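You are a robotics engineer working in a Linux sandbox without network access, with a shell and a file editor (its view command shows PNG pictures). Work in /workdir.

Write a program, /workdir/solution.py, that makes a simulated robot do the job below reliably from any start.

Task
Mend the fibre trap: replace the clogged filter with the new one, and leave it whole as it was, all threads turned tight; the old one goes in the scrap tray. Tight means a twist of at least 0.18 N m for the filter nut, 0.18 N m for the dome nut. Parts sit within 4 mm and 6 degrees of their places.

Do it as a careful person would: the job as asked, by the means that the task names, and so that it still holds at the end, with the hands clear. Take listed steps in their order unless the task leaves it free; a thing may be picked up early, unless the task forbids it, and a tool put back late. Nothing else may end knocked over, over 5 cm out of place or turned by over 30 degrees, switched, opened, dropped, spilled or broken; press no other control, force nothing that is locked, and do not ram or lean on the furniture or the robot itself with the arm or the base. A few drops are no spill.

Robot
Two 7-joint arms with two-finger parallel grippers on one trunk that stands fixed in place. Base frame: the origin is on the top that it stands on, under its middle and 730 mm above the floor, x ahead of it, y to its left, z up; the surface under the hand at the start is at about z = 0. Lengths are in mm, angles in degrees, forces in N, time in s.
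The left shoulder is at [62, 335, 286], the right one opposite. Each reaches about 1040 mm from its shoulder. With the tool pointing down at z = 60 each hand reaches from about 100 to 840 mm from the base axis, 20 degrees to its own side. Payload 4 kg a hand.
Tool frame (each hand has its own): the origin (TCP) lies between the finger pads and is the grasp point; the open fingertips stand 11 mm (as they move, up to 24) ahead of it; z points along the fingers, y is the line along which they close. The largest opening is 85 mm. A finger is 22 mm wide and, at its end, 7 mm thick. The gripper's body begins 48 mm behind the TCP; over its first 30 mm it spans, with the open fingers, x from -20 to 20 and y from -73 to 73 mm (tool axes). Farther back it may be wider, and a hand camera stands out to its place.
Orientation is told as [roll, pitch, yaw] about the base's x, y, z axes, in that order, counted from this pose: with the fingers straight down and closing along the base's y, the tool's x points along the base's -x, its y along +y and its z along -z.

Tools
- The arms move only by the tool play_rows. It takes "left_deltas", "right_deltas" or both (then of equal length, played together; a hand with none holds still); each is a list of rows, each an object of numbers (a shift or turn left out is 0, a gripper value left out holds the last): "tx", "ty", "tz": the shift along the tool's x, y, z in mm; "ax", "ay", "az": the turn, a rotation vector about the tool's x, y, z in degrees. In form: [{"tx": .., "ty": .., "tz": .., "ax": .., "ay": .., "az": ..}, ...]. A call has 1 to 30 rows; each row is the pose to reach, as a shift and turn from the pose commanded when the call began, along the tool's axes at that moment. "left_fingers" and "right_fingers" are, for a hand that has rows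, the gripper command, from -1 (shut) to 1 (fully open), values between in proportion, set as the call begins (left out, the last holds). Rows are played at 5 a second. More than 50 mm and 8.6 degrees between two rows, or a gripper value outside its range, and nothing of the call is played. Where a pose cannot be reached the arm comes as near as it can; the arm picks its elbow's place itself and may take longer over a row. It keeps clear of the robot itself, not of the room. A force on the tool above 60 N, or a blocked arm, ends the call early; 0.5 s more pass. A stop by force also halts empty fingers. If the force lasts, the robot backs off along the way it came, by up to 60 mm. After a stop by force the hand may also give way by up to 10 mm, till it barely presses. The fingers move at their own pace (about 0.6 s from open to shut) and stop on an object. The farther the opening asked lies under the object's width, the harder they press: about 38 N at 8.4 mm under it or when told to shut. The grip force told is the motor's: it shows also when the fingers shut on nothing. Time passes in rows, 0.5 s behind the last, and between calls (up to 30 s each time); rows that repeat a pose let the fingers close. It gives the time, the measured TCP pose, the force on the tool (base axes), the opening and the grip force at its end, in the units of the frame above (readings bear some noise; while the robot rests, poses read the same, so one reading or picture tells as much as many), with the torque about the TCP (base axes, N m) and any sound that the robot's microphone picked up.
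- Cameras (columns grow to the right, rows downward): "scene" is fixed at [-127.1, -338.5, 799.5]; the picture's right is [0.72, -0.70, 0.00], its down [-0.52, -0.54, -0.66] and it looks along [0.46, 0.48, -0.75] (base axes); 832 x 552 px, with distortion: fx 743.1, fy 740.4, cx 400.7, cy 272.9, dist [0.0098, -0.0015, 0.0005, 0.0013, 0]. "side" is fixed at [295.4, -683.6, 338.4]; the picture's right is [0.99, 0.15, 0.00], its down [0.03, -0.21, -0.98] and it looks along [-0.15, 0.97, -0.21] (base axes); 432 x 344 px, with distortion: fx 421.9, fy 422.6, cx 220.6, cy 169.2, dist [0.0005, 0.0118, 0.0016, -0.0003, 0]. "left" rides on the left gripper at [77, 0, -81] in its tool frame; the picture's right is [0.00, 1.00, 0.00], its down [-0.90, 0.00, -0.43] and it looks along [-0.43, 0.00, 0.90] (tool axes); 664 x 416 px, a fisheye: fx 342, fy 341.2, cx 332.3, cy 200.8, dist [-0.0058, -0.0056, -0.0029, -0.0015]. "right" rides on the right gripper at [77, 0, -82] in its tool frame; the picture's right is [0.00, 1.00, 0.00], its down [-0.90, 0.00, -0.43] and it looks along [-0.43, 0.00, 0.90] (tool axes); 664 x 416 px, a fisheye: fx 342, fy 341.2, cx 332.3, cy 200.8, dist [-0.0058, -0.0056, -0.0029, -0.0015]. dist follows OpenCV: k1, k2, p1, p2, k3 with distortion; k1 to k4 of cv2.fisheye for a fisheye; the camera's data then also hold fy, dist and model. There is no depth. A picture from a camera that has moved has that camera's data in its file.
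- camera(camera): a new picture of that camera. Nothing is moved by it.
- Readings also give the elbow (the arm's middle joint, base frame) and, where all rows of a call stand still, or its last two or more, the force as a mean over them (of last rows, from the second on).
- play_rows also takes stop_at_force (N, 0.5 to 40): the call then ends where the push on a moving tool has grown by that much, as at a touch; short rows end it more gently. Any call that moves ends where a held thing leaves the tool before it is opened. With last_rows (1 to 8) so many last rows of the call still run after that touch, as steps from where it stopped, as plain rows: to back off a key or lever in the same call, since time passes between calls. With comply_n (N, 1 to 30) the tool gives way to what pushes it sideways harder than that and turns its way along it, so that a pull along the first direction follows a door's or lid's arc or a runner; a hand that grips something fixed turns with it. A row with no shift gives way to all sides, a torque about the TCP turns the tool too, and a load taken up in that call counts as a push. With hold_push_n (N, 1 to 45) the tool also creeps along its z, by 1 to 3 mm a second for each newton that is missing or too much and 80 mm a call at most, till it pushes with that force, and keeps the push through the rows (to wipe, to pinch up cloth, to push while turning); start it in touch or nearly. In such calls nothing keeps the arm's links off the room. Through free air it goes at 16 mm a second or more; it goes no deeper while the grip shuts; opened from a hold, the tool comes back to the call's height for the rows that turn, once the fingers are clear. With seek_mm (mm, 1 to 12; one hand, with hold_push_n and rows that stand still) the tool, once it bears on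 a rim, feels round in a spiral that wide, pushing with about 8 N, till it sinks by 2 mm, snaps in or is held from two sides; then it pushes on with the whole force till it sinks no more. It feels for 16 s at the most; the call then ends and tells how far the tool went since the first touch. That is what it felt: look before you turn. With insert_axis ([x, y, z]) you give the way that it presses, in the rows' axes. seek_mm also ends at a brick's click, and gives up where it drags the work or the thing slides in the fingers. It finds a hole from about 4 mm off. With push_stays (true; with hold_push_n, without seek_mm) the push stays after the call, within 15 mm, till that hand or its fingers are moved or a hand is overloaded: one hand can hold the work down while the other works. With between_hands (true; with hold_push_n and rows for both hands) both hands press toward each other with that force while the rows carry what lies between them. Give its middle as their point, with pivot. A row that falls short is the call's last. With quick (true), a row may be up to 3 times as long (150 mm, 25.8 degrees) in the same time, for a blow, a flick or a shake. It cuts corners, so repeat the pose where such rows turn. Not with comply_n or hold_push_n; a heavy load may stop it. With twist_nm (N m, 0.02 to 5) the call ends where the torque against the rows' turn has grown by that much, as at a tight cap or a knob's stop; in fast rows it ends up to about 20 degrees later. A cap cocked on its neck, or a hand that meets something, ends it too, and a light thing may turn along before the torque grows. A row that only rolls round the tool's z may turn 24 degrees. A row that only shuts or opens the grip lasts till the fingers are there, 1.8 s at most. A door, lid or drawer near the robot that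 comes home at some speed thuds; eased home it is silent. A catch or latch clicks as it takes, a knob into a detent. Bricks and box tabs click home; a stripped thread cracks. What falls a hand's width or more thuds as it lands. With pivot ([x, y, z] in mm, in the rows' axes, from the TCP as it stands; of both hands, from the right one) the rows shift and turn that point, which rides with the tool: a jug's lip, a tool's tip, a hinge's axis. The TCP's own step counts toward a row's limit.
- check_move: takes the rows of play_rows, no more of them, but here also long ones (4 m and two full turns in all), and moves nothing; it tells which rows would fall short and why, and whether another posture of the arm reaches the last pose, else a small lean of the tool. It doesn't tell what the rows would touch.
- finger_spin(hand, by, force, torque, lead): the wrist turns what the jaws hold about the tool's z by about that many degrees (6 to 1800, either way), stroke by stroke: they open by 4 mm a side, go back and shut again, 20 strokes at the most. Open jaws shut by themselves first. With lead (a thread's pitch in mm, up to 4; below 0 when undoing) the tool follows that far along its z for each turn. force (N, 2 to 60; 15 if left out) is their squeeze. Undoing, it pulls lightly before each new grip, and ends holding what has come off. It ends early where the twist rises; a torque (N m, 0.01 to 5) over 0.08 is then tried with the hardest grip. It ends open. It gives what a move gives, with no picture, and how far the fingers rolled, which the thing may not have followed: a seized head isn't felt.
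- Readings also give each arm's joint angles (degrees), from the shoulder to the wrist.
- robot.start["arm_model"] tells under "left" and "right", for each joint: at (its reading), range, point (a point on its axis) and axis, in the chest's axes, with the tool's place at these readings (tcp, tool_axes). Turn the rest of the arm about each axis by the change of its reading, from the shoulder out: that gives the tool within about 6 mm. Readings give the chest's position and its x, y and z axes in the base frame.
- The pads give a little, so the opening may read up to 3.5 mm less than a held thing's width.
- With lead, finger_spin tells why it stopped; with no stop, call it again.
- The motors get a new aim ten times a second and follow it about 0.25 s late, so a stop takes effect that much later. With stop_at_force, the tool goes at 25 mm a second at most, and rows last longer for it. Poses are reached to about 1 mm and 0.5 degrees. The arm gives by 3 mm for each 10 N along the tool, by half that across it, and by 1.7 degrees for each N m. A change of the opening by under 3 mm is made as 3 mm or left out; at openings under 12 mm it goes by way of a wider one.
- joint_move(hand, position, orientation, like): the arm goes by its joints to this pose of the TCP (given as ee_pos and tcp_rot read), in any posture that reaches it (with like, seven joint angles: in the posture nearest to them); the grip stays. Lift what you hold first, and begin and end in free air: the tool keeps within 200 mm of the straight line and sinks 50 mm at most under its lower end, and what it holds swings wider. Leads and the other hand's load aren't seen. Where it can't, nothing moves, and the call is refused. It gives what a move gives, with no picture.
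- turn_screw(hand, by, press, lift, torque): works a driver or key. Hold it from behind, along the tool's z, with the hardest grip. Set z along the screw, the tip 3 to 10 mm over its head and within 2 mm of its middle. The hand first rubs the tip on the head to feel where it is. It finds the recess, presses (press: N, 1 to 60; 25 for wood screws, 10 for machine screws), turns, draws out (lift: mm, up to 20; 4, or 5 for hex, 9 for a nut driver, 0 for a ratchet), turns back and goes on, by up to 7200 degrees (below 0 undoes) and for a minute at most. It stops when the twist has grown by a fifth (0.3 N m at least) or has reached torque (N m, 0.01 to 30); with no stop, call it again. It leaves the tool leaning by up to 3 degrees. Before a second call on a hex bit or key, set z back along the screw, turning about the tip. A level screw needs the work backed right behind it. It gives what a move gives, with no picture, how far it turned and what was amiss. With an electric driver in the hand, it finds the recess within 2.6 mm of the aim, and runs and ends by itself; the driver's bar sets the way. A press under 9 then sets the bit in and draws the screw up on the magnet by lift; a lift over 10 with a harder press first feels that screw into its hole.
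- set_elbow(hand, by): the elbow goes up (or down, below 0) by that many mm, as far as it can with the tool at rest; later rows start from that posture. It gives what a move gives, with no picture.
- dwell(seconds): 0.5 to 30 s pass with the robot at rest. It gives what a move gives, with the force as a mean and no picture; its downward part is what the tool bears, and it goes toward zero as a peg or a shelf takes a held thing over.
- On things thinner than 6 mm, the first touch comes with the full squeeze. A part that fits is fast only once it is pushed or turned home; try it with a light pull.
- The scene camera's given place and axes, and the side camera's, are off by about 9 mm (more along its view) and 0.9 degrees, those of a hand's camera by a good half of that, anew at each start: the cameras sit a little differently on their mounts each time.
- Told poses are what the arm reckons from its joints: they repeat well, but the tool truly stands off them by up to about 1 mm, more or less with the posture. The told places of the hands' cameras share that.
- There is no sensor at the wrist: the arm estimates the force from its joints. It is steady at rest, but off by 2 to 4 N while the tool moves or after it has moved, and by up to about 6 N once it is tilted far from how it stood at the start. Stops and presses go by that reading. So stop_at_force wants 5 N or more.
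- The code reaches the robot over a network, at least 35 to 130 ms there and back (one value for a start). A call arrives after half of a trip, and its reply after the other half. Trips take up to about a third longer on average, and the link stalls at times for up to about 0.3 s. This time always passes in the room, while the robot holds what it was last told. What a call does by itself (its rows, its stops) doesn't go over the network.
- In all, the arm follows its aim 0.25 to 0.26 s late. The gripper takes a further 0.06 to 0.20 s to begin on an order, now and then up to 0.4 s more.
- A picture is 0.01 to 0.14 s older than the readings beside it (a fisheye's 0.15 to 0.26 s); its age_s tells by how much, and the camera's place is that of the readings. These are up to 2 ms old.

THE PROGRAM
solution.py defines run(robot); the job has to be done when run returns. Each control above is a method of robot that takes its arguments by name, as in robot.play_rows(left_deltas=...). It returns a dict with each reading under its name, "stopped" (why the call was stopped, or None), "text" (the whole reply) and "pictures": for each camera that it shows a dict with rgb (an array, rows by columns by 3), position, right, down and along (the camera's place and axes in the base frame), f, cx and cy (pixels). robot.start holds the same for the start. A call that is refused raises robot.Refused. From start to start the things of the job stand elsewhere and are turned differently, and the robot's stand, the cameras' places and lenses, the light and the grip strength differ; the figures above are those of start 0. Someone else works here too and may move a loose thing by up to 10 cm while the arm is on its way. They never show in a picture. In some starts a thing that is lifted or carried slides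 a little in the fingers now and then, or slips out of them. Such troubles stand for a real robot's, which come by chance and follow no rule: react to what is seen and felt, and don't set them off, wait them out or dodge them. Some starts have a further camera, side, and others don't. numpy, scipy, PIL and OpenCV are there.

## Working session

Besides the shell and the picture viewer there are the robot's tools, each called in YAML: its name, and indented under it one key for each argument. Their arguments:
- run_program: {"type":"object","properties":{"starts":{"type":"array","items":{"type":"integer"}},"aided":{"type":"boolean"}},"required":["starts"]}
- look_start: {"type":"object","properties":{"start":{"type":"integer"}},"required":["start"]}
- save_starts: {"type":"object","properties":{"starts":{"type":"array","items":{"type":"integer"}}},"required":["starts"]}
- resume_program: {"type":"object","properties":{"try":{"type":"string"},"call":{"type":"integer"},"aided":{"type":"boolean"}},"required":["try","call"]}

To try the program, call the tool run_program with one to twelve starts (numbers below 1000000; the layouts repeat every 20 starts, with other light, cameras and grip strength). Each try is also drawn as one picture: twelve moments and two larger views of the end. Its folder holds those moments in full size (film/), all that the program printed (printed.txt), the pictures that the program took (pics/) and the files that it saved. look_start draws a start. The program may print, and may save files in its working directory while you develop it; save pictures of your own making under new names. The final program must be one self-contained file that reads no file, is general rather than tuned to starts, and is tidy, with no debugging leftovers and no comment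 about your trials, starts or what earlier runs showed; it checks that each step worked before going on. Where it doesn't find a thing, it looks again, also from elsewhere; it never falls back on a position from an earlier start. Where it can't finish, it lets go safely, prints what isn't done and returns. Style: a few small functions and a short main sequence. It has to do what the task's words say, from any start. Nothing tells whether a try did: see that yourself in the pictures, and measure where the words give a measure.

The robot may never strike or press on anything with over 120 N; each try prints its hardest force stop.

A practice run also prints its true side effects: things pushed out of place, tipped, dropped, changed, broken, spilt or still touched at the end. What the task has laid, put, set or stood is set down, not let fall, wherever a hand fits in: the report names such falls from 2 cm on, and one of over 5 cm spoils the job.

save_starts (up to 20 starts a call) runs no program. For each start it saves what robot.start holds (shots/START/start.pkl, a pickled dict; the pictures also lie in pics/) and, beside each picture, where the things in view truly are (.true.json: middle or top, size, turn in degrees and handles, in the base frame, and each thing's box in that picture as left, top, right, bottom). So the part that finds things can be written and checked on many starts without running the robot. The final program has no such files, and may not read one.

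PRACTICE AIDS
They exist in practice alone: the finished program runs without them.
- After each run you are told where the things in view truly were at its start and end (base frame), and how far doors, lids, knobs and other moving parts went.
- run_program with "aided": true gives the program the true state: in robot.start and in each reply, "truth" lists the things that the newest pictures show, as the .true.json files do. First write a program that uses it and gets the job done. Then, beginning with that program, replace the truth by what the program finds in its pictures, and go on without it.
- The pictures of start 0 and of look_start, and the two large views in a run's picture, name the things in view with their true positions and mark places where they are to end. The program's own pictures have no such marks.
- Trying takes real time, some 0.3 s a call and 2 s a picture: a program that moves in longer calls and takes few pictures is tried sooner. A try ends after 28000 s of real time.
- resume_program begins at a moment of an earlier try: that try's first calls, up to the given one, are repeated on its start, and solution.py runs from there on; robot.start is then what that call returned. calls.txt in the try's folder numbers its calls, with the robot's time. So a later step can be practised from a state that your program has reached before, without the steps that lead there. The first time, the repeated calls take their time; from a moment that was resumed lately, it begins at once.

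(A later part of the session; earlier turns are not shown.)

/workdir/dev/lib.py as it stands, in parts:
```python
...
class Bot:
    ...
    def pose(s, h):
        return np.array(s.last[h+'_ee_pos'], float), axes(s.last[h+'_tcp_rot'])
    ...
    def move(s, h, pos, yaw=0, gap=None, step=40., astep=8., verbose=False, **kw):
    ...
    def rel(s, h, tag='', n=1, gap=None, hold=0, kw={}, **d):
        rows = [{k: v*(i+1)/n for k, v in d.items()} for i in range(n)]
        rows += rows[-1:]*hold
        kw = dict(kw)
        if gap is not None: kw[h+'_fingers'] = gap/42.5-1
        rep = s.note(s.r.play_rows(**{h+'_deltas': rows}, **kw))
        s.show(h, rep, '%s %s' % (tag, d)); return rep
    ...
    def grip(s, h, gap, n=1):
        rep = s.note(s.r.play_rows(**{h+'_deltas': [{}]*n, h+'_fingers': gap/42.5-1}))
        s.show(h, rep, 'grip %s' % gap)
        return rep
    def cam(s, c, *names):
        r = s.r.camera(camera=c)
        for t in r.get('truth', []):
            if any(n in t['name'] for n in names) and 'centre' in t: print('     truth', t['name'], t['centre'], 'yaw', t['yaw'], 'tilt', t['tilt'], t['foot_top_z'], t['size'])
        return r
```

View /workdir/dev/m1.png

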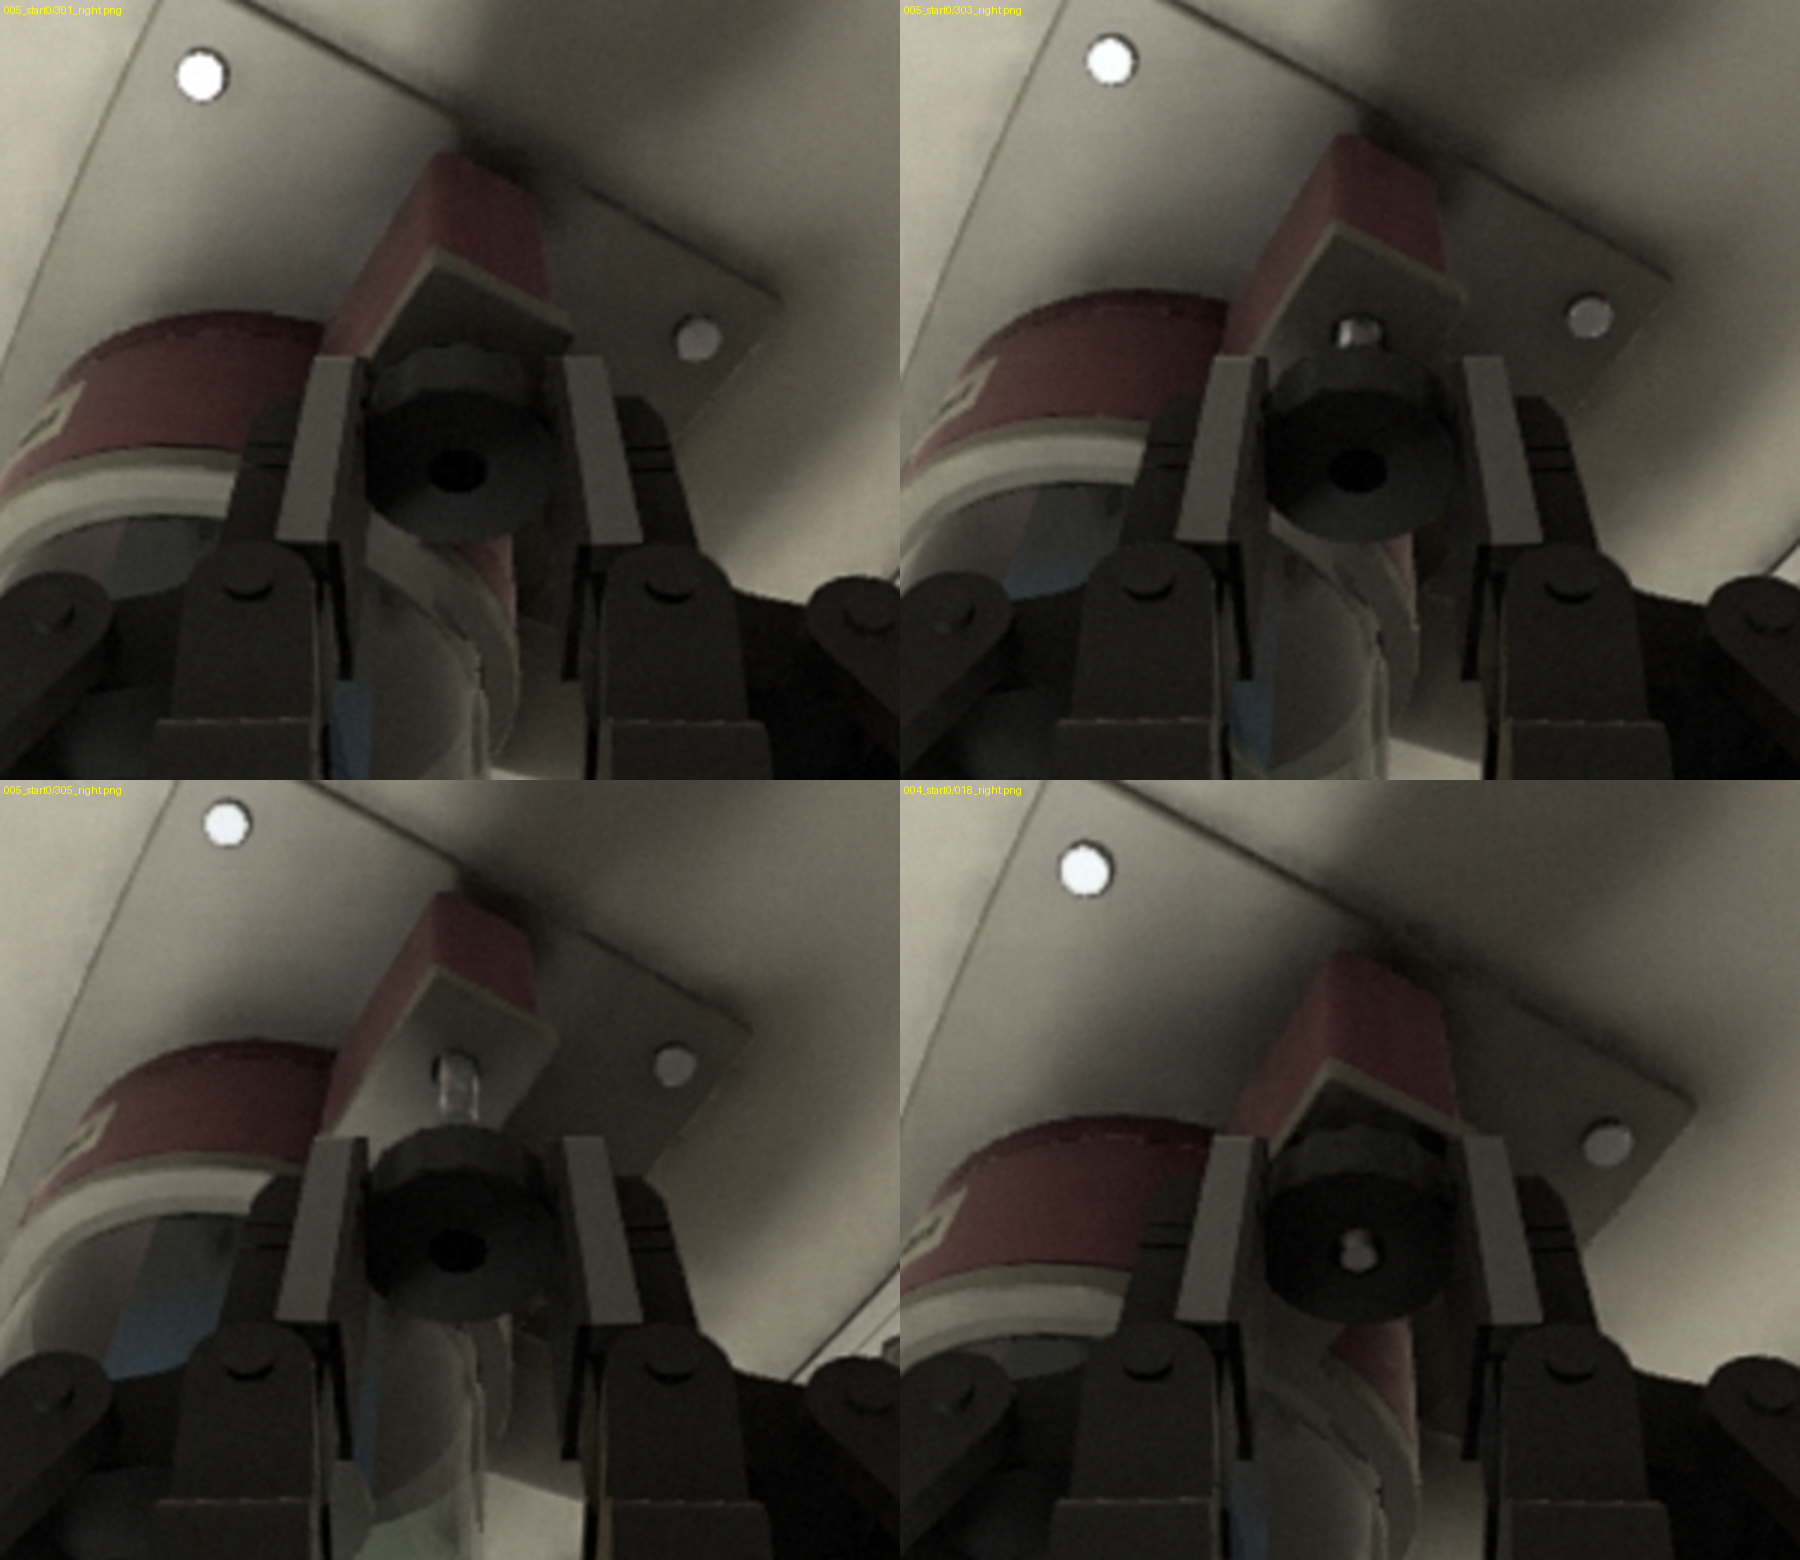

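```bash
cd /workdir; cat dev/lib.py > solution.py; cat >> solution.py <<'E'

def run(robot):
    b = Bot(robot)
    h = 'right'; xy = (237.4, 117.8); yaw=-90
    b.move(h, [*xy, 100], -60, step=10)
    b.move(h, [*xy, 80], -60, step=1, stop_at_force=6)
    b.cam(h, 'dome nut')
    z = b.pose(h)[0][2]
    b.rel(h, 'still', n=2)
    for i in range(45):
        r = b.rel(h, 'turn', n=6, az=60, tz=0.17, kw=dict(twist_nm=0.3))
        if r['stopped'] or i < 3: b.cam(h, 'dome nut')
        if r['stopped']: break
        b.grip(h, 36)
        b.move(h, [*xy, z-0.167*(i+1)], yaw+30, astep=20)
        b.grip(h, 0)
    b.rel(h, 'still', n=3)
    b.rel(h, 'still', n=3)
    for k in range(6):
        b.rel(h, 'turn', az=2, hold=2)
        b.cam(h, 'dome nut')
    b.grip(h, 36, 3)
    b.rel(h, 'still', n=3)
    b.cam(h, 'dome nut')
E
```

```text
(no output)
```

resume_program:
  try: "005_start0"
  call: 267
  aided: true

```text
start 0: the program ran to its end; ended at 395 s after 74 calls; force stops 0; side effects: none; picture: runs/006_start0/film.png
truly, at the start (base frame, mm): new filter middle [295.0, -162.0, 34.0], turned 53.0 degrees; foam sleeve middle [237.0, 30.0, 51.0], turned -90.0 degrees; filter lid middle [237.0, 30.0, 92.0], turned -90.0 degrees; trap dome middle [237.0, 30.0, 106.0], turned -90.0 degrees; filter nut middle [237.0, 30.0, 105.0], turned -90.0 degrees; dome nut middle [237.0, 118.0, 63.0], turned -90.0 degrees; dome nut middle [237.0, -58.0, 63.0], turned -90.0 degrees; scrap tray top [336.0, 334.0, 4.0], turned -105.0 degrees; fibre trap leaflet middle [483.0, -1.0, 133.0], turned -90.0 degrees; scrap tray middle [336.0, 334.0, 15.0], turned -105.0 degrees; clamp bar middle [247.0, -327.0, 21.0], turned 0.0 degrees
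truly, at the end (base frame, mm): new filter middle [295.0, -162.0, 34.0], turned 53.0 degrees; foam sleeve middle [237.0, 30.0, 51.0], turned -90.0 degrees; filter lid middle [237.0, 30.0, 92.0], turned -90.0 degrees; trap dome middle [237.0, 30.0, 106.0], turned -90.0 degrees; filter nut middle [237.0, 30.0, 105.0], turned -90.0 degrees; dome nut middle [237.0, 118.0, 67.0], turned -76.0 degrees; dome nut middle [237.0, -58.0, 63.0], turned -90.0 degrees; scrap tray top [336.0, 334.0, 4.0], turned -105.0 degrees; scrap tray middle [336.0, 334.0, 15.0], turned -105.0 degrees; fibre trap leaflet middle [483.0, -1.0, 133.0], turned -90.0 degrees; clamp bar middle [247.0, -327.0, 21.0], turned 0.0 degrees
0 [56.0, 70.0] [26.0, 26.0, 14.0]
still {} -> t 384.3 [237.3, 117.7, 85.4] [-0.1, 0.0, -86.9] F [0.8, -2.6, -2.9] T [0.32, 0.07, 0.24] gap 24.0 37.8 j 
still {} -> t 385.5 [237.3, 117.7, 85.4] [-0.1, 0.0, -86.9] F [0.7, -2.5, -2.9] T [0.35, 0.06, 0.26] gap 24.0 37.4 j 
turn {'az': 2} -> t 386.6 [237.3, 117.7, 85.4] [-0.1, 0.0, -88.6] F [1.9, -3.1, -1.5] T [0.38, 0.24, 0.28] gap 24.0 37.0 j 
     truth dome nut [237.0, 118.0, 67.0] yaw -67.0 tilt 0 [60.0, 74.0] [26.0, 26.0, 14.0]
     truth dome nut [237.0, -58.0, 63.0] yaw -90.0 tilt 0 [56.0, 70.0] [26.0, 26.0, 14.0]
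turn {'az': 2} -> t 387.9 [237.3, 117.7, 85.4] [0.0, 0.0, -90.8] F [2.3, -3.2, -1.3] T [0.48, 0.26, 0.17] gap 24.0 37.6 j 
     truth dome nut [237.0, 118.0, 67.0] yaw -69.0 tilt 0 [60.0, 74.0] [26.0, 26.0, 14.0]
     truth dome nut [237.0, -58.0, 63.0] yaw -90.0 tilt 0 [56.0, 70.0] [26.0, 26.0, 14.0]
turn {'az': 2} -> t 389.1 [237.2, 117.7, 85.4] [0.0, 0.1, -92.5] F [1.5, -1.8, -2.0] T [0.3, 0.26, 0.19] gap 24.0 37.7 j 
     truth dome nut [237.0, 118.0, 67.0] yaw -71.0 tilt 0 [60.0, 74.0] [26.0, 26.0, 14.0]
     truth dome nut [237.0, -58.0, 63.0] yaw -90.0 tilt 0 [56.0, 70.0] [26.0, 26.0, 14.0]
turn {'az': 2} -> t 390.3 [237.2, 117.7, 85.4] [0.0, 0.1, -94.5] F [-0.1, -1.1, -3.3] T [0.22, 0.02, 0.17] gap 24.0 37.4 j 
     truth dome nut [237.0, 118.0, 67.0] yaw -73.0 tilt 0 [60.0, 74.0] [26.0, 26.0, 14.0]
     truth dome nut [237.0, -58.0, 63.0] yaw -90.0 tilt 0 [56.0, 70.0] [26.0, 26.0, 14.0]
turn {'az': 2} -> t 391.6 [237.3, 117.7, 85.4] [0.0, 0.0, -96.8] F [1.3, -1.9, -3.3] T [0.26, 0.25, 0.08] gap 24.0 37.7 j 
     truth dome nut [237.0, 118.0, 67.0] yaw -75.0 tilt 0 [60.0, 74.0] [26.0, 26.0, 14.0]
     truth dome nut [237.0, -58.0, 63.0] yaw -90.0 tilt 0 [56.0, 70.0] [26.0, 26.0, 14.0]
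turn {'az': 2} -> t 392.8 [237.2, 117.7, 85.4] [0.0, 0.1, -98.5] F [1.9, -2.5, -3.1] T [0.41, 0.34, 0.09] gap 24.0 38.1 j 
     truth dome nut [237.0, 118.0, 67.0] yaw -76.0 tilt 0 [60.0, 74.0] [26.0, 26.0, 14.0]
     truth dome nut [237.0, -58.0, 63.0] yaw -90.0 tilt 0 [56.0, 70.0] [26.0, 26.0, 14.0]
grip 36 -> t 394.2 [237.3, 117.8, 85.4] [0.0, 0.1, -98.5] F [1.3, -2.1, -2.9] T [0.31, 0.23, 0.05] gap 35.8 0.1 j 
still {} -> t 395.4 [237.2, 117.7, 85.4] [0.0, 0.1, -98.5] F [1.2, -2.3, -2.9] T [0.32, 0.21, 0.05] gap 35.8 0.0 j 
     truth dome nut [237.0, 118.0, 67.0] yaw -76.0 tilt 0 [60.0, 74.0] [26.0, 26.0, 14.0]
     truth dome nut [237.0, -58.0, 63.0] yaw -90.0 tilt 0 [56.0, 70.0] [26.0, 26.0, 14.0]
```

```bash
cd /workdir; cat runs/006_start0/printed.txt | grep -v "237.0, -58.0" | cut -c1-200 > /tmp/o; head -20 /tmp/o; grep "^turn" /tmp/o | tail -n +4 | head -32| cut -c30-; tail -32 /tmp/o
```

```text
move [237.4 117.8 100. ] -60 -> t 310.5 [237.3, 117.5, 100.3] [-0.1, 0.3, -60.0] F [1.7, -2.1, -1.3] T [0.37, 0.22, 0.1] gap 24.0 37.9 j [47, 41, -33, 95, 27, 51, 28]
move [237.4 117.8  80. ] -60 -> t 314.3 [237.7, 117.8, 87.8] [0.0, -0.2, -60.1] F [0.8, -2.5, -0.4] T [0.44, -0.02, -0.01] gap 24.0 38.2 j [48, 42, -32, 95, 28, 50, 27]
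     | stopped in row 16 (right hand): the force on the tool changed by as much as was asked; the commanded pose now lies on the row's line, as far along as the tool got
     truth dome nut [237.0, 118.0, 69.0] yaw -38.0 tilt 0 [62.0, 76.0] [26.0, 26.0, 14.0]
still {} -> t 315.3 [237.7, 117.8, 87.8] [0.0, -0.2, -60.1] F [0.9, -2.5, -0.7] T [0.43, 0.03, -0.01] gap 24.0 37.1 j 
turn {'az': 60, 'tz': 0.17} -> t 317.1 [237.5, 117.8, 87.7] [-0.1, -0.2, -120.0] F [1.4, -1.1, -2.7] T [0.16, 0.14, 0.02] gap 24.0 37.8 j 
     truth dome nut [237.0, 118.0, 69.0] yaw -98.0 tilt 0 [62.0, 76.0] [26.0, 26.0, 14.0]
grip 36 -> t 318.1 [237.6, 117.8, 87.7] [-0.1, -0.2, -120.0] F [0.9, -1.3, -3.0] T [0.13, 0.06, -0.01] gap 35.8 0.0 j 
move [237.4 117.8  87.6] -60 -> t 319.5 [237.4, 117.5, 88.0] [0.3, -0.2, -59.7] F [1.5, -1.0, -1.6] T [0.24, 0.13, -0.01] gap 35.8 0.0 j [47, 42, -33, 96, 29, 50, 26]
grip 0 -> t 320.7 [237.8, 117.6, 87.8] [0.3, -0.2, -59.8] F [3.5, -0.7, -1.1] T [0.34, 0.22, 0.03] gap 25.6 38.1 j 
turn {'az': 60, 'tz': 0.17} -> t 323.2 [237.3, 117.6, 87.7] [0.4, 0.2, -119.7] F [1.7, -1.5, -0.1] T [0.32, 0.07, 0.03] gap 25.6 37.4 j 
     truth dome nut [237.0, 118.0, 69.0] yaw -157.0 tilt 0 [62.0, 76.0] [26.0, 26.0, 14.0]
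grip 36 -> t 324.2 [237.3, 117.6, 87.3] [0.4, 0.2, -120.2] F [1.4, -2.0, -0.9] T [0.4, 0.06, -0.03] gap 36.5 0.1 j 
move [237.4 117.8  87.5] -60 -> t 325.7 [237.6, 117.5, 87.6] [-0.1, 0.2, -59.7] F [-0.1, -2.1, -1.6] T [0.25, -0.17, 0.04] gap 36.5 0.0 j [46, 43, -35, 96, 30, 50, 26]
grip 0 -> t 326.6 [237.7, 117.9, 87.7] [0.0, 0.2, -59.9] F [2.2, -0.7, -2.3] T [0.2, -0.07, 0.05] gap 25.6 38.3 j 
turn {'az': 60, 'tz': 0.17} -> t 328.4 [237.7, 118.0, 87.6] [-0.4, -0.1, -119.9] F [1.6, -1.0, -2.1] T [0.06, 0.02, 0.0] gap 25.6 37.6 j 
     truth dome nut [237.0, 118.0, 69.0] yaw 142.0 tilt 0 [61.0, 76.0] [26.0, 26.0, 14.0]
grip 36 -> t 329.4 [237.3, 117.7, 87.2] [-0.4, -0.1, -119.8] F [0.4, -1.7, -1.2] T [0.29, -0.01, -0.03] gap 36.5 0.1 j 
move [237.4 117.8  87.3] -60 -> t 330.6 [238.0, 117.8, 88.2] [0.1, -0.1, -59.9] F [2.1, -1.1, -2.6] T [0.18, 0.35, 0.06] gap 36.5 0.2 j [34, 54, -60, 95, 52, 63, 9]
grip 0 -> t 332.0 [237.8, 117.4, 87.7] [0.0, -0.2, -59.9] F [1.3, -2.6, -2.1] T [0.4, 0.31, 0.06] gap 24.0 38.3 j 
> t 333.8 [237.1, 117.4, 87.6] [0.0, -0.1, -120.0] F [1.8, -2.4, -1.9] T [0.29, 0.34, 0.22] gap 24.0 38.1 j 
> t 338.9 [237.4, 117.9, 86.9] [0.2, 0.1, -120.3] F [2.1, -1.8, -0.9] T [0.31, 0.14, -0.1] gap 25.6 37.9 j 
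> t 344.3 [237.4, 117.9, 86.9] [0.1, 0.0, -120.1] F [2.0, -1.7, -2.7] T [0.22, 0.17, 0.03] gap 25.6 37.3 j 
> t 350.1 [237.3, 117.3, 86.7] [-0.1, 0.0, -120.0] F [0.8, -1.5, -0.9] T [0.24, -0.08, 0.16] gap 24.0 38.0 j 
> t 355.7 [237.7, 118.2, 86.4] [-0.1, -0.2, -120.3] F [1.4, -1.6, -2.6] T [0.41, 0.24, -0.09] gap 25.6 37.0 j 
> t 360.9 [237.2, 117.7, 86.1] [0.5, 0.1, -119.9] F [0.7, -1.6, -4.1] T [0.42, 0.06, 0.05] gap 25.6 37.4 j 
> t 366.6 [237.5, 118.0, 86.3] [-0.1, 0.2, -119.6] F [0.2, -0.6, -3.3] T [0.17, -0.09, 0.14] gap 24.0 37.6 j 
> t 372.3 [237.6, 118.2, 85.7] [-0.1, 0.0, -120.1] F [0.9, -1.4, -1.3] T [0.19, 0.07, 0.08] gap 25.6 37.4 j 
> t 377.8 [237.1, 117.4, 86.0] [-0.1, 0.0, -120.1] F [1.0, -2.6, -1.2] T [0.49, -0.16, 0.02] gap 25.6 38.2 j 
> t 383.1 [237.3, 117.7, 85.4] [-0.1, -0.1, -86.9] F [0.8, -2.8, -2.7] T [0.3, 0.07, 0.23] gap 24.0 37.9 j 
7.3, 117.7, 85.4] [-0.1, 0.0, -88.6] F [1.9, -3.1, -1.5] T [0.38, 0.24, 0.28] gap 24.0 37.0 j 
7.3, 117.7, 85.4] [0.0, 0.0, -90.8] F [2.3, -3.2, -1.3] T [0.48, 0.26, 0.17] gap 24.0 37.6 j 
7.2, 117.7, 85.4] [0.0, 0.1, -92.5] F [1.5, -1.8, -2.0] T [0.3, 0.26, 0.19] gap 24.0 37.7 j 
7.2, 117.7, 85.4] [0.0, 0.1, -94.5] F [-0.1, -1.1, -3.3] T [0.22, 0.02, 0.17] gap 24.0 37.4 j 
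7.3, 117.7, 85.4] [0.0, 0.0, -96.8] F [1.3, -1.9, -3.3] T [0.26, 0.25, 0.08] gap 24.0 37.7 j 
7.2, 117.7, 85.4] [0.0, 0.1, -98.5] F [1.9, -2.5, -3.1] T [0.41, 0.34, 0.09] gap 24.0 38.1 j 
turn {'az': 60, 'tz': 0.17} -> t 366.6 [237.5, 118.0, 86.3] [-0.1, 0.2, -119.6] F [0.2, -0.6, -3.3] T [0.17, -0.09, 0.14] gap 24.0 37.6 j 
grip 36 -> t 367.5 [237.5, 118.0, 86.3] [-0.1, 0.2, -119.6] F [0.5, -0.8, -3.2] T [0.17, -0.04, 0.12] gap 35.8 0.0 j 
move [237.4 117.8  86.1] -60 -> t 369.2 [237.3, 118.1, 85.8] [-0.2, 0.2, -60.1] F [0.0, -0.7, -1.9] T [0.08, 0.09, 0.04] gap 35.8 0.0 j [29, 72, -85, 95, 72, 84, -3]
grip 0 -> t 370.2 [237.5, 118.2, 85.9] [-0.2, 0.2, -60.0] F [0.3, -0.8, -1.7] T [0.16, 0.12, 0.02] gap 25.6 37.3 j 
turn {'az': 60, 'tz': 0.17} -> t 372.3 [237.6, 118.2, 85.7] [-0.1, 0.0, -120.1] F [0.9, -1.4, -1.3] T [0.19, 0.07, 0.08] gap 25.6 37.4 j 
grip 36 -> t 373.3 [237.7, 118.2, 85.7] [-0.1, 0.1, -120.2] F [1.5, -1.5, -2.1] T [0.21, 0.27, 0.1] gap 36.5 0.0 j 
move [237.4 117.8  86. ] -60 -> t 374.9 [237.0, 117.1, 86.1] [-0.1, 0.0, -59.8] F [2.0, -1.3, -1.3] T [0.17, 0.29, -0.01] gap 36.5 0.1 j [29, 73, -87, 95, 73, 85, -3]
grip 0 -> t 376.0 [237.4, 117.4, 86.2] [-0.1, 0.1, -59.9] F [4.7, 0.2, -1.5] T [0.25, 0.37, 0.01] gap 25.6 37.7 j 
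turn {'az': 60, 'tz': 0.17} -> t 377.8 [237.1, 117.4, 86.0] [-0.1, 0.0, -120.1] F [1.0, -2.6, -1.2] T [0.49, -0.16, 0.02] gap 25.6 38.2 j 
grip 36 -> t 378.9 [237.1, 117.4, 86.0] [-0.1, 0.0, -120.1] F [0.6, -2.7, -1.3] T [0.48, -0.16, 0.05] gap 36.5 0.0 j 
move [237.4 117.8  85.8] -60 -> t 380.5 [237.7, 117.9, 85.6] [-0.1, -0.1, -59.7] F [1.7, 0.1, -1.7] T [-0.01, 0.3, -0.07] gap 36.5 0.1 j [29, 74, -88, 95, 74, 87, -4]
grip 0 -> t 381.5 [237.4, 117.7, 85.5] [-0.2, -0.1, -59.8] F [1.6, -0.2, -1.3] T [-0.02, 0.35, -0.02] gap 24.0 37.4 j 
turn {'az': 60, 'tz': 0.17} -> t 383.1 [237.3, 117.7, 85.4] [-0.1, -0.1, -86.9] F [0.8, -2.8, -2.7] T [0.3, 0.07, 0.23] gap 24.0 37.9 j 
     | stopped in row 4 (right hand): the torque grew by the amount asked; the commanded pose is now the measured one
     truth dome nut [237.0, 118.0, 67.0] yaw -65.0 tilt 0 [60.0, 74.0] [26.0, 26.0, 14.0]
still {} -> t 384.3 [237.3, 117.7, 85.4] [-0.1, 0.0, -86.9] F [0.8, -2.6, -2.9] T [0.32, 0.07, 0.24] gap 24.0 37.8 j 
still {} -> t 385.5 [237.3, 117.7, 85.4] [-0.1, 0.0, -86.9] F [0.7, -2.5, -2.9] T [0.35, 0.06, 0.26] gap 24.0 37.4 j 
turn {'az': 2} -> t 386.6 [237.3, 117.7, 85.4] [-0.1, 0.0, -88.6] F [1.9, -3.1, -1.5] T [0.38, 0.24, 0.28] gap 24.0 37.0 j 
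     truth dome nut [237.0, 118.0, 67.0] yaw -67.0 tilt 0 [60.0, 74.0] [26.0, 26.0, 14.0]
turn {'az': 2} -> t 387.9 [237.3, 117.7, 85.4] [0.0, 0.0, -90.8] F [2.3, -3.2, -1.3] T [0.48, 0.26, 0.17] gap 24.0 37.6 j 
     truth dome nut [237.0, 118.0, 67.0] yaw -69.0 tilt 0 [60.0, 74.0] [26.0, 26.0, 14.0]
turn {'az': 2} -> t 389.1 [237.2, 117.7, 85.4] [0.0, 0.1, -92.5] F [1.5, -1.8, -2.0] T [0.3, 0.26, 0.19] gap 24.0 37.7 j 
     truth dome nut [237.0, 118.0, 67.0] yaw -71.0 tilt 0 [60.0, 74.0] [26.0, 26.0, 14.0]
turn {'az': 2} -> t 390.3 [237.2, 117.7, 85.4] [0.0, 0.1, -94.5] F [-0.1, -1.1, -3.3] T [0.22, 0.02, 0.17] gap 24.0 37.4 j 
     truth dome nut [237.0, 118.0, 67.0] yaw -73.0 tilt 0 [60.0, 74.0] [26.0, 26.0, 14.0]
turn {'az': 2} -> t 391.6 [237.3, 117.7, 85.4] [0.0, 0.0, -96.8] F [1.3, -1.9, -3.3] T [0.26, 0.25, 0.08] gap 24.0 37.7 j 
     truth dome nut [237.0, 118.0, 67.0] yaw -75.0 tilt 0 [60.0, 74.0] [26.0, 26.0, 14.0]
turn {'az': 2} -> t 392.8 [237.2, 117.7, 85.4] [0.0, 0.1, -98.5] F [1.9, -2.5, -3.1] T [0.41, 0.34, 0.09] gap 24.0 38.1 j 
     truth dome nut [237.0, 118.0, 67.0] yaw -76.0 tilt 0 [60.0, 74.0] [26.0, 26.0, 14.0]
grip 36 -> t 394.2 [237.3, 117.8, 85.4] [0.0, 0.1, -98.5] F [1.3, -2.1, -2.9] T [0.31, 0.23, 0.05] gap 35.8 0.1 j 
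still {} -> t 395.4 [237.2, 117.7, 85.4] [0.0, 0.1, -98.5] F [1.2, -2.3, -2.9] T [0.32, 0.21, 0.05] gap 35.8 0.0 j 
     truth dome nut [237.0, 118.0, 67.0] yaw -76.0 tilt 0 [60.0, 74.0] [26.0, 26.0, 14.0]
```

```bash
cd /workdir; cat dev/lib.py > solution.py; cat >> solution.py <<'E'

def nutyaw(b, h, y):
    r = b.r.camera(camera=h)
    return [(t['yaw'], t['centre'][2]) for t in r['truth'] if t['name']=='dome nut' and abs(t['centre'][1]-y)<10]

def run(robot):
    b = Bot(robot)
    h = 'right'; xy=(237.4,117.8); z=82; yaw=-90
    b.move('left', [330, 330, 400], 20)
    b.move(h, [237, 118, 230], -90, gap=36)
    b.move(h, [*xy, 110], yaw, gap=36)
    b.move(h, [*xy, z], yaw+30, step=10)
    b.move(h, [*xy, z], yaw+30)
    for s in range(2):
        b.grip(h, 0, 2)
        print(nutyaw(b, h, 118))
        for k in range(20):
            b.rel(h, 'turn', az=1 if (k<6 and s==0) else 3, hold=2)
            print(nutyaw(b, h, 118))
        b.grip(h, 36, 3)
        print(nutyaw(b, h, 118))
        b.move(h, [*xy, z], yaw+30)
E
```

```text
(no output)
```

run_program:
  starts: [0]
  aided: true

```text
start 0: the program ran to its end; ended at 68 s after 95 calls; force stops 0; side effects: none; picture: runs/007_start0/film.png
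truly, at the start (base frame, mm): new filter middle [295.0, -162.0, 34.0], turned 53.0 degrees; foam sleeve middle [237.0, 30.0, 51.0], turned -90.0 degrees; filter lid middle [237.0, 30.0, 92.0], turned -90.0 degrees; trap dome middle [237.0, 30.0, 106.0], turned -90.0 degrees; filter nut middle [237.0, 30.0, 105.0], turned -90.0 degrees; dome nut middle [237.0, 118.0, 63.0], turned -90.0 degrees; dome nut middle [237.0, -58.0, 63.0], turned -90.0 degrees; scrap tray top [336.0, 334.0, 4.0], turned -105.0 degrees; fibre trap leaflet middle [483.0, -1.0, 133.0], turned -90.0 degrees; scrap tray middle [336.0, 334.0, 15.0], turned -105.0 degrees; clamp bar middle [247.0, -327.0, 21.0], turned 0.0 degrees
truly, at the end (base frame, mm): new filter middle [295.0, -162.0, 34.0], turned 53.0 degrees; foam sleeve middle [237.0, 30.0, 51.0], turned -90.0 degrees; filter lid middle [237.0, 30.0, 92.0], turned -90.0 degrees; trap dome middle [237.0, 30.0, 106.0], turned -90.0 degrees; filter nut middle [237.0, 30.0, 105.0], turned -90.0 degrees; dome nut middle [237.0, 118.0, 63.0], turned -131.0 degrees; dome nut middle [237.0, -58.0, 63.0], turned -90.0 degrees; scrap tray top [336.0, 334.0, 4.0], turned -105.0 degrees; scrap tray middle [336.0, 334.0, 15.0], turned -105.0 degrees; fibre trap leaflet middle [483.0, -1.0, 133.0], turned -90.0 degrees; clamp bar middle [247.0, -327.0, 21.0], turned 0.0 degrees
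 F [2.3, -0.8, -1.5] T [0.53, -0.16, 0.64] gap 25.6 37.8 j 
[(-128.0, 63.0)]
turn {'az': 3} -> t 46.8 [237.6, 118.2, 83.3] [-0.2, -0.5, -78.5] F [3.3, 0.0, -2.8] T [0.29, -0.22, 0.36] gap 25.9 37.6 j 
[(-129.0, 63.0)]
turn {'az': 3} -> t 48.1 [237.6, 117.8, 83.3] [-0.1, -0.5, -81.2] F [4.3, 0.7, -4.2] T [0.06, 0.21, 0.58] gap 25.9 37.3 j 
[(-129.0, 63.0)]
turn {'az': 3} -> t 49.3 [237.6, 117.7, 83.3] [0.0, -0.4, -84.5] F [1.4, -1.8, -3.7] T [0.34, -0.17, 0.32] gap 25.9 38.0 j 
[(-129.0, 63.0)]
turn {'az': 3} -> t 50.7 [237.6, 117.6, 83.3] [-0.1, -0.5, -87.5] F [0.5, -3.0, -4.0] T [0.43, -0.01, 0.34] gap 25.9 37.7 j 
[(-129.0, 63.0)]
turn {'az': 3} -> t 51.9 [237.5, 117.7, 83.3] [-0.1, -0.5, -90.8] F [-1.1, -1.3, -2.7] T [0.27, -0.09, 0.36] gap 25.6 37.5 j 
[(-129.0, 63.0)]
turn {'az': 3} -> t 53.1 [237.5, 117.6, 83.2] [-0.1, -0.5, -93.7] F [0.6, -1.4, -3.3] T [0.3, -0.04, 0.14] gap 25.6 37.9 j 
[(-129.0, 63.0)]
turn {'az': 3} -> t 54.4 [237.5, 117.8, 83.2] [-0.2, -0.5, -96.8] F [0.6, -2.5, -2.0] T [0.42, 0.13, 0.19] gap 25.3 37.8 j 
[(-129.0, 63.0)]
turn {'az': 3} -> t 55.6 [237.5, 117.7, 83.2] [-0.2, -0.6, -100.1] F [1.1, -0.3, -2.6] T [-0.05, 0.11, -0.16] gap 25.0 37.9 j 
[(-129.0, 63.0)]
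turn {'az': 3} -> t 56.8 [237.5, 117.7, 83.2] [-0.2, -0.6, -103.2] F [0.3, -1.3, -2.1] T [0.1, -0.07, -0.11] gap 24.3 37.7 j 
[(-129.0, 63.0)]
turn {'az': 3} -> t 58.0 [237.5, 117.9, 83.2] [-0.2, -0.6, -105.6] F [2.5, -1.1, 0.0] T [0.04, 0.35, 0.21] gap 24.0 37.5 j 
[(-129.0, 63.0)]
turn {'az': 3} -> t 59.2 [237.3, 117.5, 83.2] [-0.2, -0.5, -108.2] F [1.2, -0.9, -2.2] T [0.15, 0.01, 0.48] gap 24.3 37.9 j 
[(-129.0, 63.0)]
turn {'az': 3} -> t 60.5 [237.3, 117.5, 83.2] [-0.2, -0.4, -111.2] F [1.1, -1.6, -0.7] T [0.1, -0.03, 0.64] gap 24.3 37.5 j 
[(-130.0, 63.0)]
turn {'az': 3} -> t 61.7 [237.3, 117.5, 83.2] [-0.2, -0.4, -114.1] F [0.8, -1.4, -1.5] T [0.24, 0.06, 0.35] gap 25.0 37.6 j 
[(-130.0, 63.0)]
turn {'az': 3} -> t 62.9 [237.3, 117.6, 83.1] [-0.2, -0.3, -117.1] F [1.0, -1.7, -1.2] T [0.21, -0.05, 0.34] gap 25.3 37.9 j 
[(-131.0, 63.0)]
turn {'az': 3} -> t 64.1 [237.3, 117.7, 83.1] [-0.1, -0.3, -120.3] F [1.7, -2.3, -3.1] T [0.5, 0.3, 0.38] gap 25.6 38.3 j 
[(-131.0, 63.0)]
grip 36 -> t 65.5 [237.3, 117.7, 83.0] [-0.1, -0.3, -120.9] F [1.4, -1.9, -3.7] T [0.32, 0.14, 0.04] gap 36.5 0.1 j 
[(-131.0, 63.0)]
move [237.4 117.8  82. ] -60 -> t 67.8 [237.0, 117.0, 81.9] [0.0, -0.1, -60.0] F [1.4, -0.8, -1.2] T [0.3, 0.1, 0.05] gap 36.5 0.0 j [59, 39, -14, 96, 13, 45, 40]
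```

```bash
cd /workdir; cat runs/007_start0/printed.txt | cut -c1-200 | tr '\n' '~' | sed 's/~\[(/ [(/g' | tr '~' '\n' | sed 's/-> t [0-9.]* \[[^]]*\]//'
```

```text
move [330 330 400] 20  [0.1, 0.0, 19.9] F [-0.8, -1.3, -1.3] T [0.07, 0.16, -0.29] gap 85.1 0.0 j [9, -6, 8, 95, 1, 91, 158]
move [237 118 230] -90  [0.1, -0.1, -89.9] F [1.7, -4.0, -2.2] T [0.63, 0.11, 0.03] gap 35.5 0.0 j [63, 27, -7, 85, 3, 67, 18]
move [237.4 117.8 110. ] -90  [0.1, -0.1, -89.9] F [1.0, -2.2, -1.1] T [0.4, 0.01, -0.05] gap 35.8 0.0 j [65, 36, -5, 95, 4, 49, 18]
move [237.4 117.8  82. ] -60  [-0.1, 0.1, -60.2] F [0.8, -2.2, -2.6] T [0.25, 0.01, 0.2] gap 35.8 0.0 j [59, 39, -13, 96, 11, 45, 41]
move [237.4 117.8  82. ] -60  [-0.1, 0.1, -59.8] F [1.1, -1.8, -3.0] T [0.16, 0.09, 0.2] gap 35.8 0.0 j [59, 39, -13, 96, 11, 45, 41]
grip 0  [0.0, 0.2, -60.0] F [2.1, -0.9, -2.1] T [0.01, 0.11, 0.12] gap 25.0 37.7 j  [(-90.0, 63.0)]
turn {'az': 1}  [0.1, 0.2, -61.1] F [1.9, 0.5, -1.5] T [0.07, -0.02, 0.19] gap 25.0 37.9 j  [(-90.0, 63.0)]
turn {'az': 1}  [0.3, 0.3, -62.0] F [1.7, 0.4, -1.5] T [0.13, -0.05, 0.16] gap 25.0 38.1 j  [(-90.0, 63.0)]
turn {'az': 1}  [0.2, 0.4, -63.1] F [0.5, 0.6, -1.6] T [0.13, -0.31, 0.06] gap 24.3 37.9 j  [(-90.0, 63.0)]
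turn {'az': 1}  [0.2, 0.5, -63.8] F [1.2, 1.7, -1.7] T [0.31, -0.31, 0.1] gap 24.3 38.1 j  [(-90.0, 63.0)]
turn {'az': 1}  [0.4, 0.1, -65.1] F [1.8, 0.7, -1.8] T [0.46, -0.08, 0.19] gap 24.3 37.6 j  [(-90.0, 63.0)]
turn {'az': 1}  [0.3, 0.2, -65.9] F [1.6, -0.1, -2.3] T [0.59, -0.37, 0.18] gap 24.0 38.2 j  [(-90.0, 63.0)]
turn {'az': 3}  [0.1, 0.1, -68.9] F [3.8, 0.5, -3.1] T [0.2, 0.15, 0.22] gap 24.0 37.5 j  [(-93.0, 63.0)]
turn {'az': 3}  [0.1, 0.3, -71.8] F [5.1, -0.4, -2.7] T [0.24, 0.24, 0.24] gap 24.0 37.3 j  [(-95.0, 63.0)]
turn {'az': 3}  [0.2, 0.4, -74.7] F [4.3, 1.0, -2.7] T [0.12, 0.16, 0.3] gap 24.0 37.7 j  [(-98.0, 63.0)]
turn {'az': 3}  [0.1, 0.5, -77.7] F [3.6, 0.5, -2.5] T [0.3, 0.23, 0.29] gap 24.0 38.8 j  [(-101.0, 63.0)]
turn {'az': 3}  [0.1, 0.5, -80.6] F [4.5, 0.0, -1.8] T [0.4, 0.1, 0.2] gap 24.0 37.6 j  [(-103.0, 63.0)]
turn {'az': 3}  [0.1, 0.5, -83.5] F [3.9, 0.5, -0.8] T [0.36, 0.3, 0.23] gap 24.0 37.9 j  [(-106.0, 63.0)]
turn {'az': 3}  [0.0, 0.5, -86.7] F [3.6, 0.9, -1.2] T [0.39, 0.18, 0.27] gap 24.0 37.6 j  [(-109.0, 63.0)]
turn {'az': 3}  [-0.1, 0.4, -89.4] F [2.9, -0.2, -2.0] T [0.43, -0.01, 0.51] gap 24.0 37.6 j  [(-111.0, 63.0)]
turn {'az': 3}  [0.0, 0.6, -92.4] F [3.5, -0.1, -3.8] T [0.57, 0.03, 0.19] gap 24.0 38.0 j  [(-114.0, 63.0)]
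turn {'az': 3}  [0.0, 0.4, -95.4] F [4.4, 2.0, -2.6] T [0.27, 0.36, 0.29] gap 24.0 37.4 j  [(-116.0, 63.0)]
turn {'az': 3}  [0.1, 0.5, -98.3] F [4.2, 0.6, -1.3] T [0.55, 0.1, 0.43] gap 24.3 37.2 j  [(-119.0, 63.0)]
turn {'az': 3}  [0.0, 0.5, -101.3] F [4.2, 1.7, -1.3] T [0.17, -0.13, 0.32] gap 24.3 37.8 j  [(-121.0, 63.0)]
turn {'az': 3}  [0.0, 0.5, -104.2] F [5.6, 0.9, -1.8] T [0.53, 0.45, 0.67] gap 24.3 37.6 j  [(-124.0, 63.0)]
turn {'az': 3}  [0.0, 0.6, -107.2] F [4.4, 0.6, -1.1] T [0.67, 0.41, 0.51] gap 24.3 38.0 j  [(-126.0, 63.0)]
grip 36  [0.0, 0.6, -107.1] F [1.5, -1.7, -0.8] T [0.46, 0.18, 0.08] gap 35.8 0.0 j  [(-126.0, 63.0)]
move [237.4 117.8  82. ] -60  [-0.3, -0.2, -61.0] F [1.9, -1.6, -2.8] T [0.34, 0.22, 0.14] gap 35.8 0.0 j [59, 39, -14, 96, 12, 46, 40]
grip 0  [-0.2, -0.2, -60.8] F [3.5, -0.1, -2.0] T [0.29, -0.06, 0.43] gap 24.3 38.5 j  [(-126.0, 63.0)]
turn {'az': 3}  [-0.1, -0.3, -63.0] F [3.8, 0.9, -3.2] T [0.2, 0.02, 0.44] gap 24.3 37.8 j  [(-127.0, 63.0)]
turn {'az': 3}  [-0.2, -0.4, -65.9] F [2.3, 1.3, -3.7] T [0.31, -0.19, 0.49] gap 25.0 37.7 j  [(-127.0, 63.0)]
turn {'az': 3}  [-0.1, -0.3, -69.0] F [3.6, 1.2, -3.1] T [0.37, 0.1, 0.33] gap 25.3 38.1 j  [(-128.0, 63.0)]
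turn {'az': 3}  [-0.2, -0.4, -72.1] F [2.2, 1.1, -1.4] T [0.12, 0.05, 0.56] gap 25.6 37.8 j  [(-128.0, 63.0)]
turn {'az': 3}  [-0.1, -0.4, -75.2] F [2.3, -0.8, -1.5] T [0.53, -0.16, 0.64] gap 25.6 37.8 j  [(-128.0, 63.0)]
turn {'az': 3}  [-0.2, -0.5, -78.5] F [3.3, 0.0, -2.8] T [0.29, -0.22, 0.36] gap 25.9 37.6 j  [(-129.0, 63.0)]
turn {'az': 3}  [-0.1, -0.5, -81.2] F [4.3, 0.7, -4.2] T [0.06, 0.21, 0.58] gap 25.9 37.3 j  [(-129.0, 63.0)]
turn {'az': 3}  [0.0, -0.4, -84.5] F [1.4, -1.8, -3.7] T [0.34, -0.17, 0.32] gap 25.9 38.0 j  [(-129.0, 63.0)]
turn {'az': 3}  [-0.1, -0.5, -87.5] F [0.5, -3.0, -4.0] T [0.43, -0.01, 0.34] gap 25.9 37.7 j  [(-129.0, 63.0)]
turn {'az': 3}  [-0.1, -0.5, -90.8] F [-1.1, -1.3, -2.7] T [0.27, -0.09, 0.36] gap 25.6 37.5 j  [(-129.0, 63.0)]
turn {'az': 3}  [-0.1, -0.5, -93.7] F [0.6, -1.4, -3.3] T [0.3, -0.04, 0.14] gap 25.6 37.9 j  [(-129.0, 63.0)]
turn {'az': 3}  [-0.2, -0.5, -96.8] F [0.6, -2.5, -2.0] T [0.42, 0.13, 0.19] gap 25.3 37.8 j  [(-129.0, 63.0)]
turn {'az': 3}  [-0.2, -0.6, -100.1] F [1.1, -0.3, -2.6] T [-0.05, 0.11, -0.16] gap 25.0 37.9 j  [(-129.0, 63.0)]
turn {'az': 3}  [-0.2, -0.6, -103.2] F [0.3, -1.3, -2.1] T [0.1, -0.07, -0.11] gap 24.3 37.7 j  [(-129.0, 63.0)]
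turn {'az': 3}  [-0.2, -0.6, -105.6] F [2.5, -1.1, 0.0] T [0.04, 0.35, 0.21] gap 24.0 37.5 j  [(-129.0, 63.0)]
turn {'az': 3}  [-0.2, -0.5, -108.2] F [1.2, -0.9, -2.2] T [0.15, 0.01, 0.48] gap 24.3 37.9 j  [(-129.0, 63.0)]
turn {'az': 3}  [-0.2, -0.4, -111.2] F [1.1, -1.6, -0.7] T [0.1, -0.03, 0.64] gap 24.3 37.5 j  [(-130.0, 63.0)]
turn {'az': 3}  [-0.2, -0.4, -114.1] F [0.8, -1.4, -1.5] T [0.24, 0.06, 0.35] gap 25.0 37.6 j  [(-130.0, 63.0)]
turn {'az': 3}  [-0.2, -0.3, -117.1] F [1.0, -1.7, -1.2] T [0.21, -0.05, 0.34] gap 25.3 37.9 j  [(-131.0, 63.0)]
turn {'az': 3}  [-0.1, -0.3, -120.3] F [1.7, -2.3, -3.1] T [0.5, 0.3, 0.38] gap 25.6 38.3 j  [(-131.0, 63.0)]
grip 36  [-0.1, -0.3, -120.9] F [1.4, -1.9, -3.7] T [0.32, 0.14, 0.04] gap 36.5 0.1 j  [(-131.0, 63.0)]
move [237.4 117.8  82. ] -60  [0.0, -0.1, -60.0] F [1.4, -0.8, -1.2] T [0.3, 0.1, 0.05] gap 36.5 0.0 j [59, 39, -14, 96, 13, 45, 40]
```

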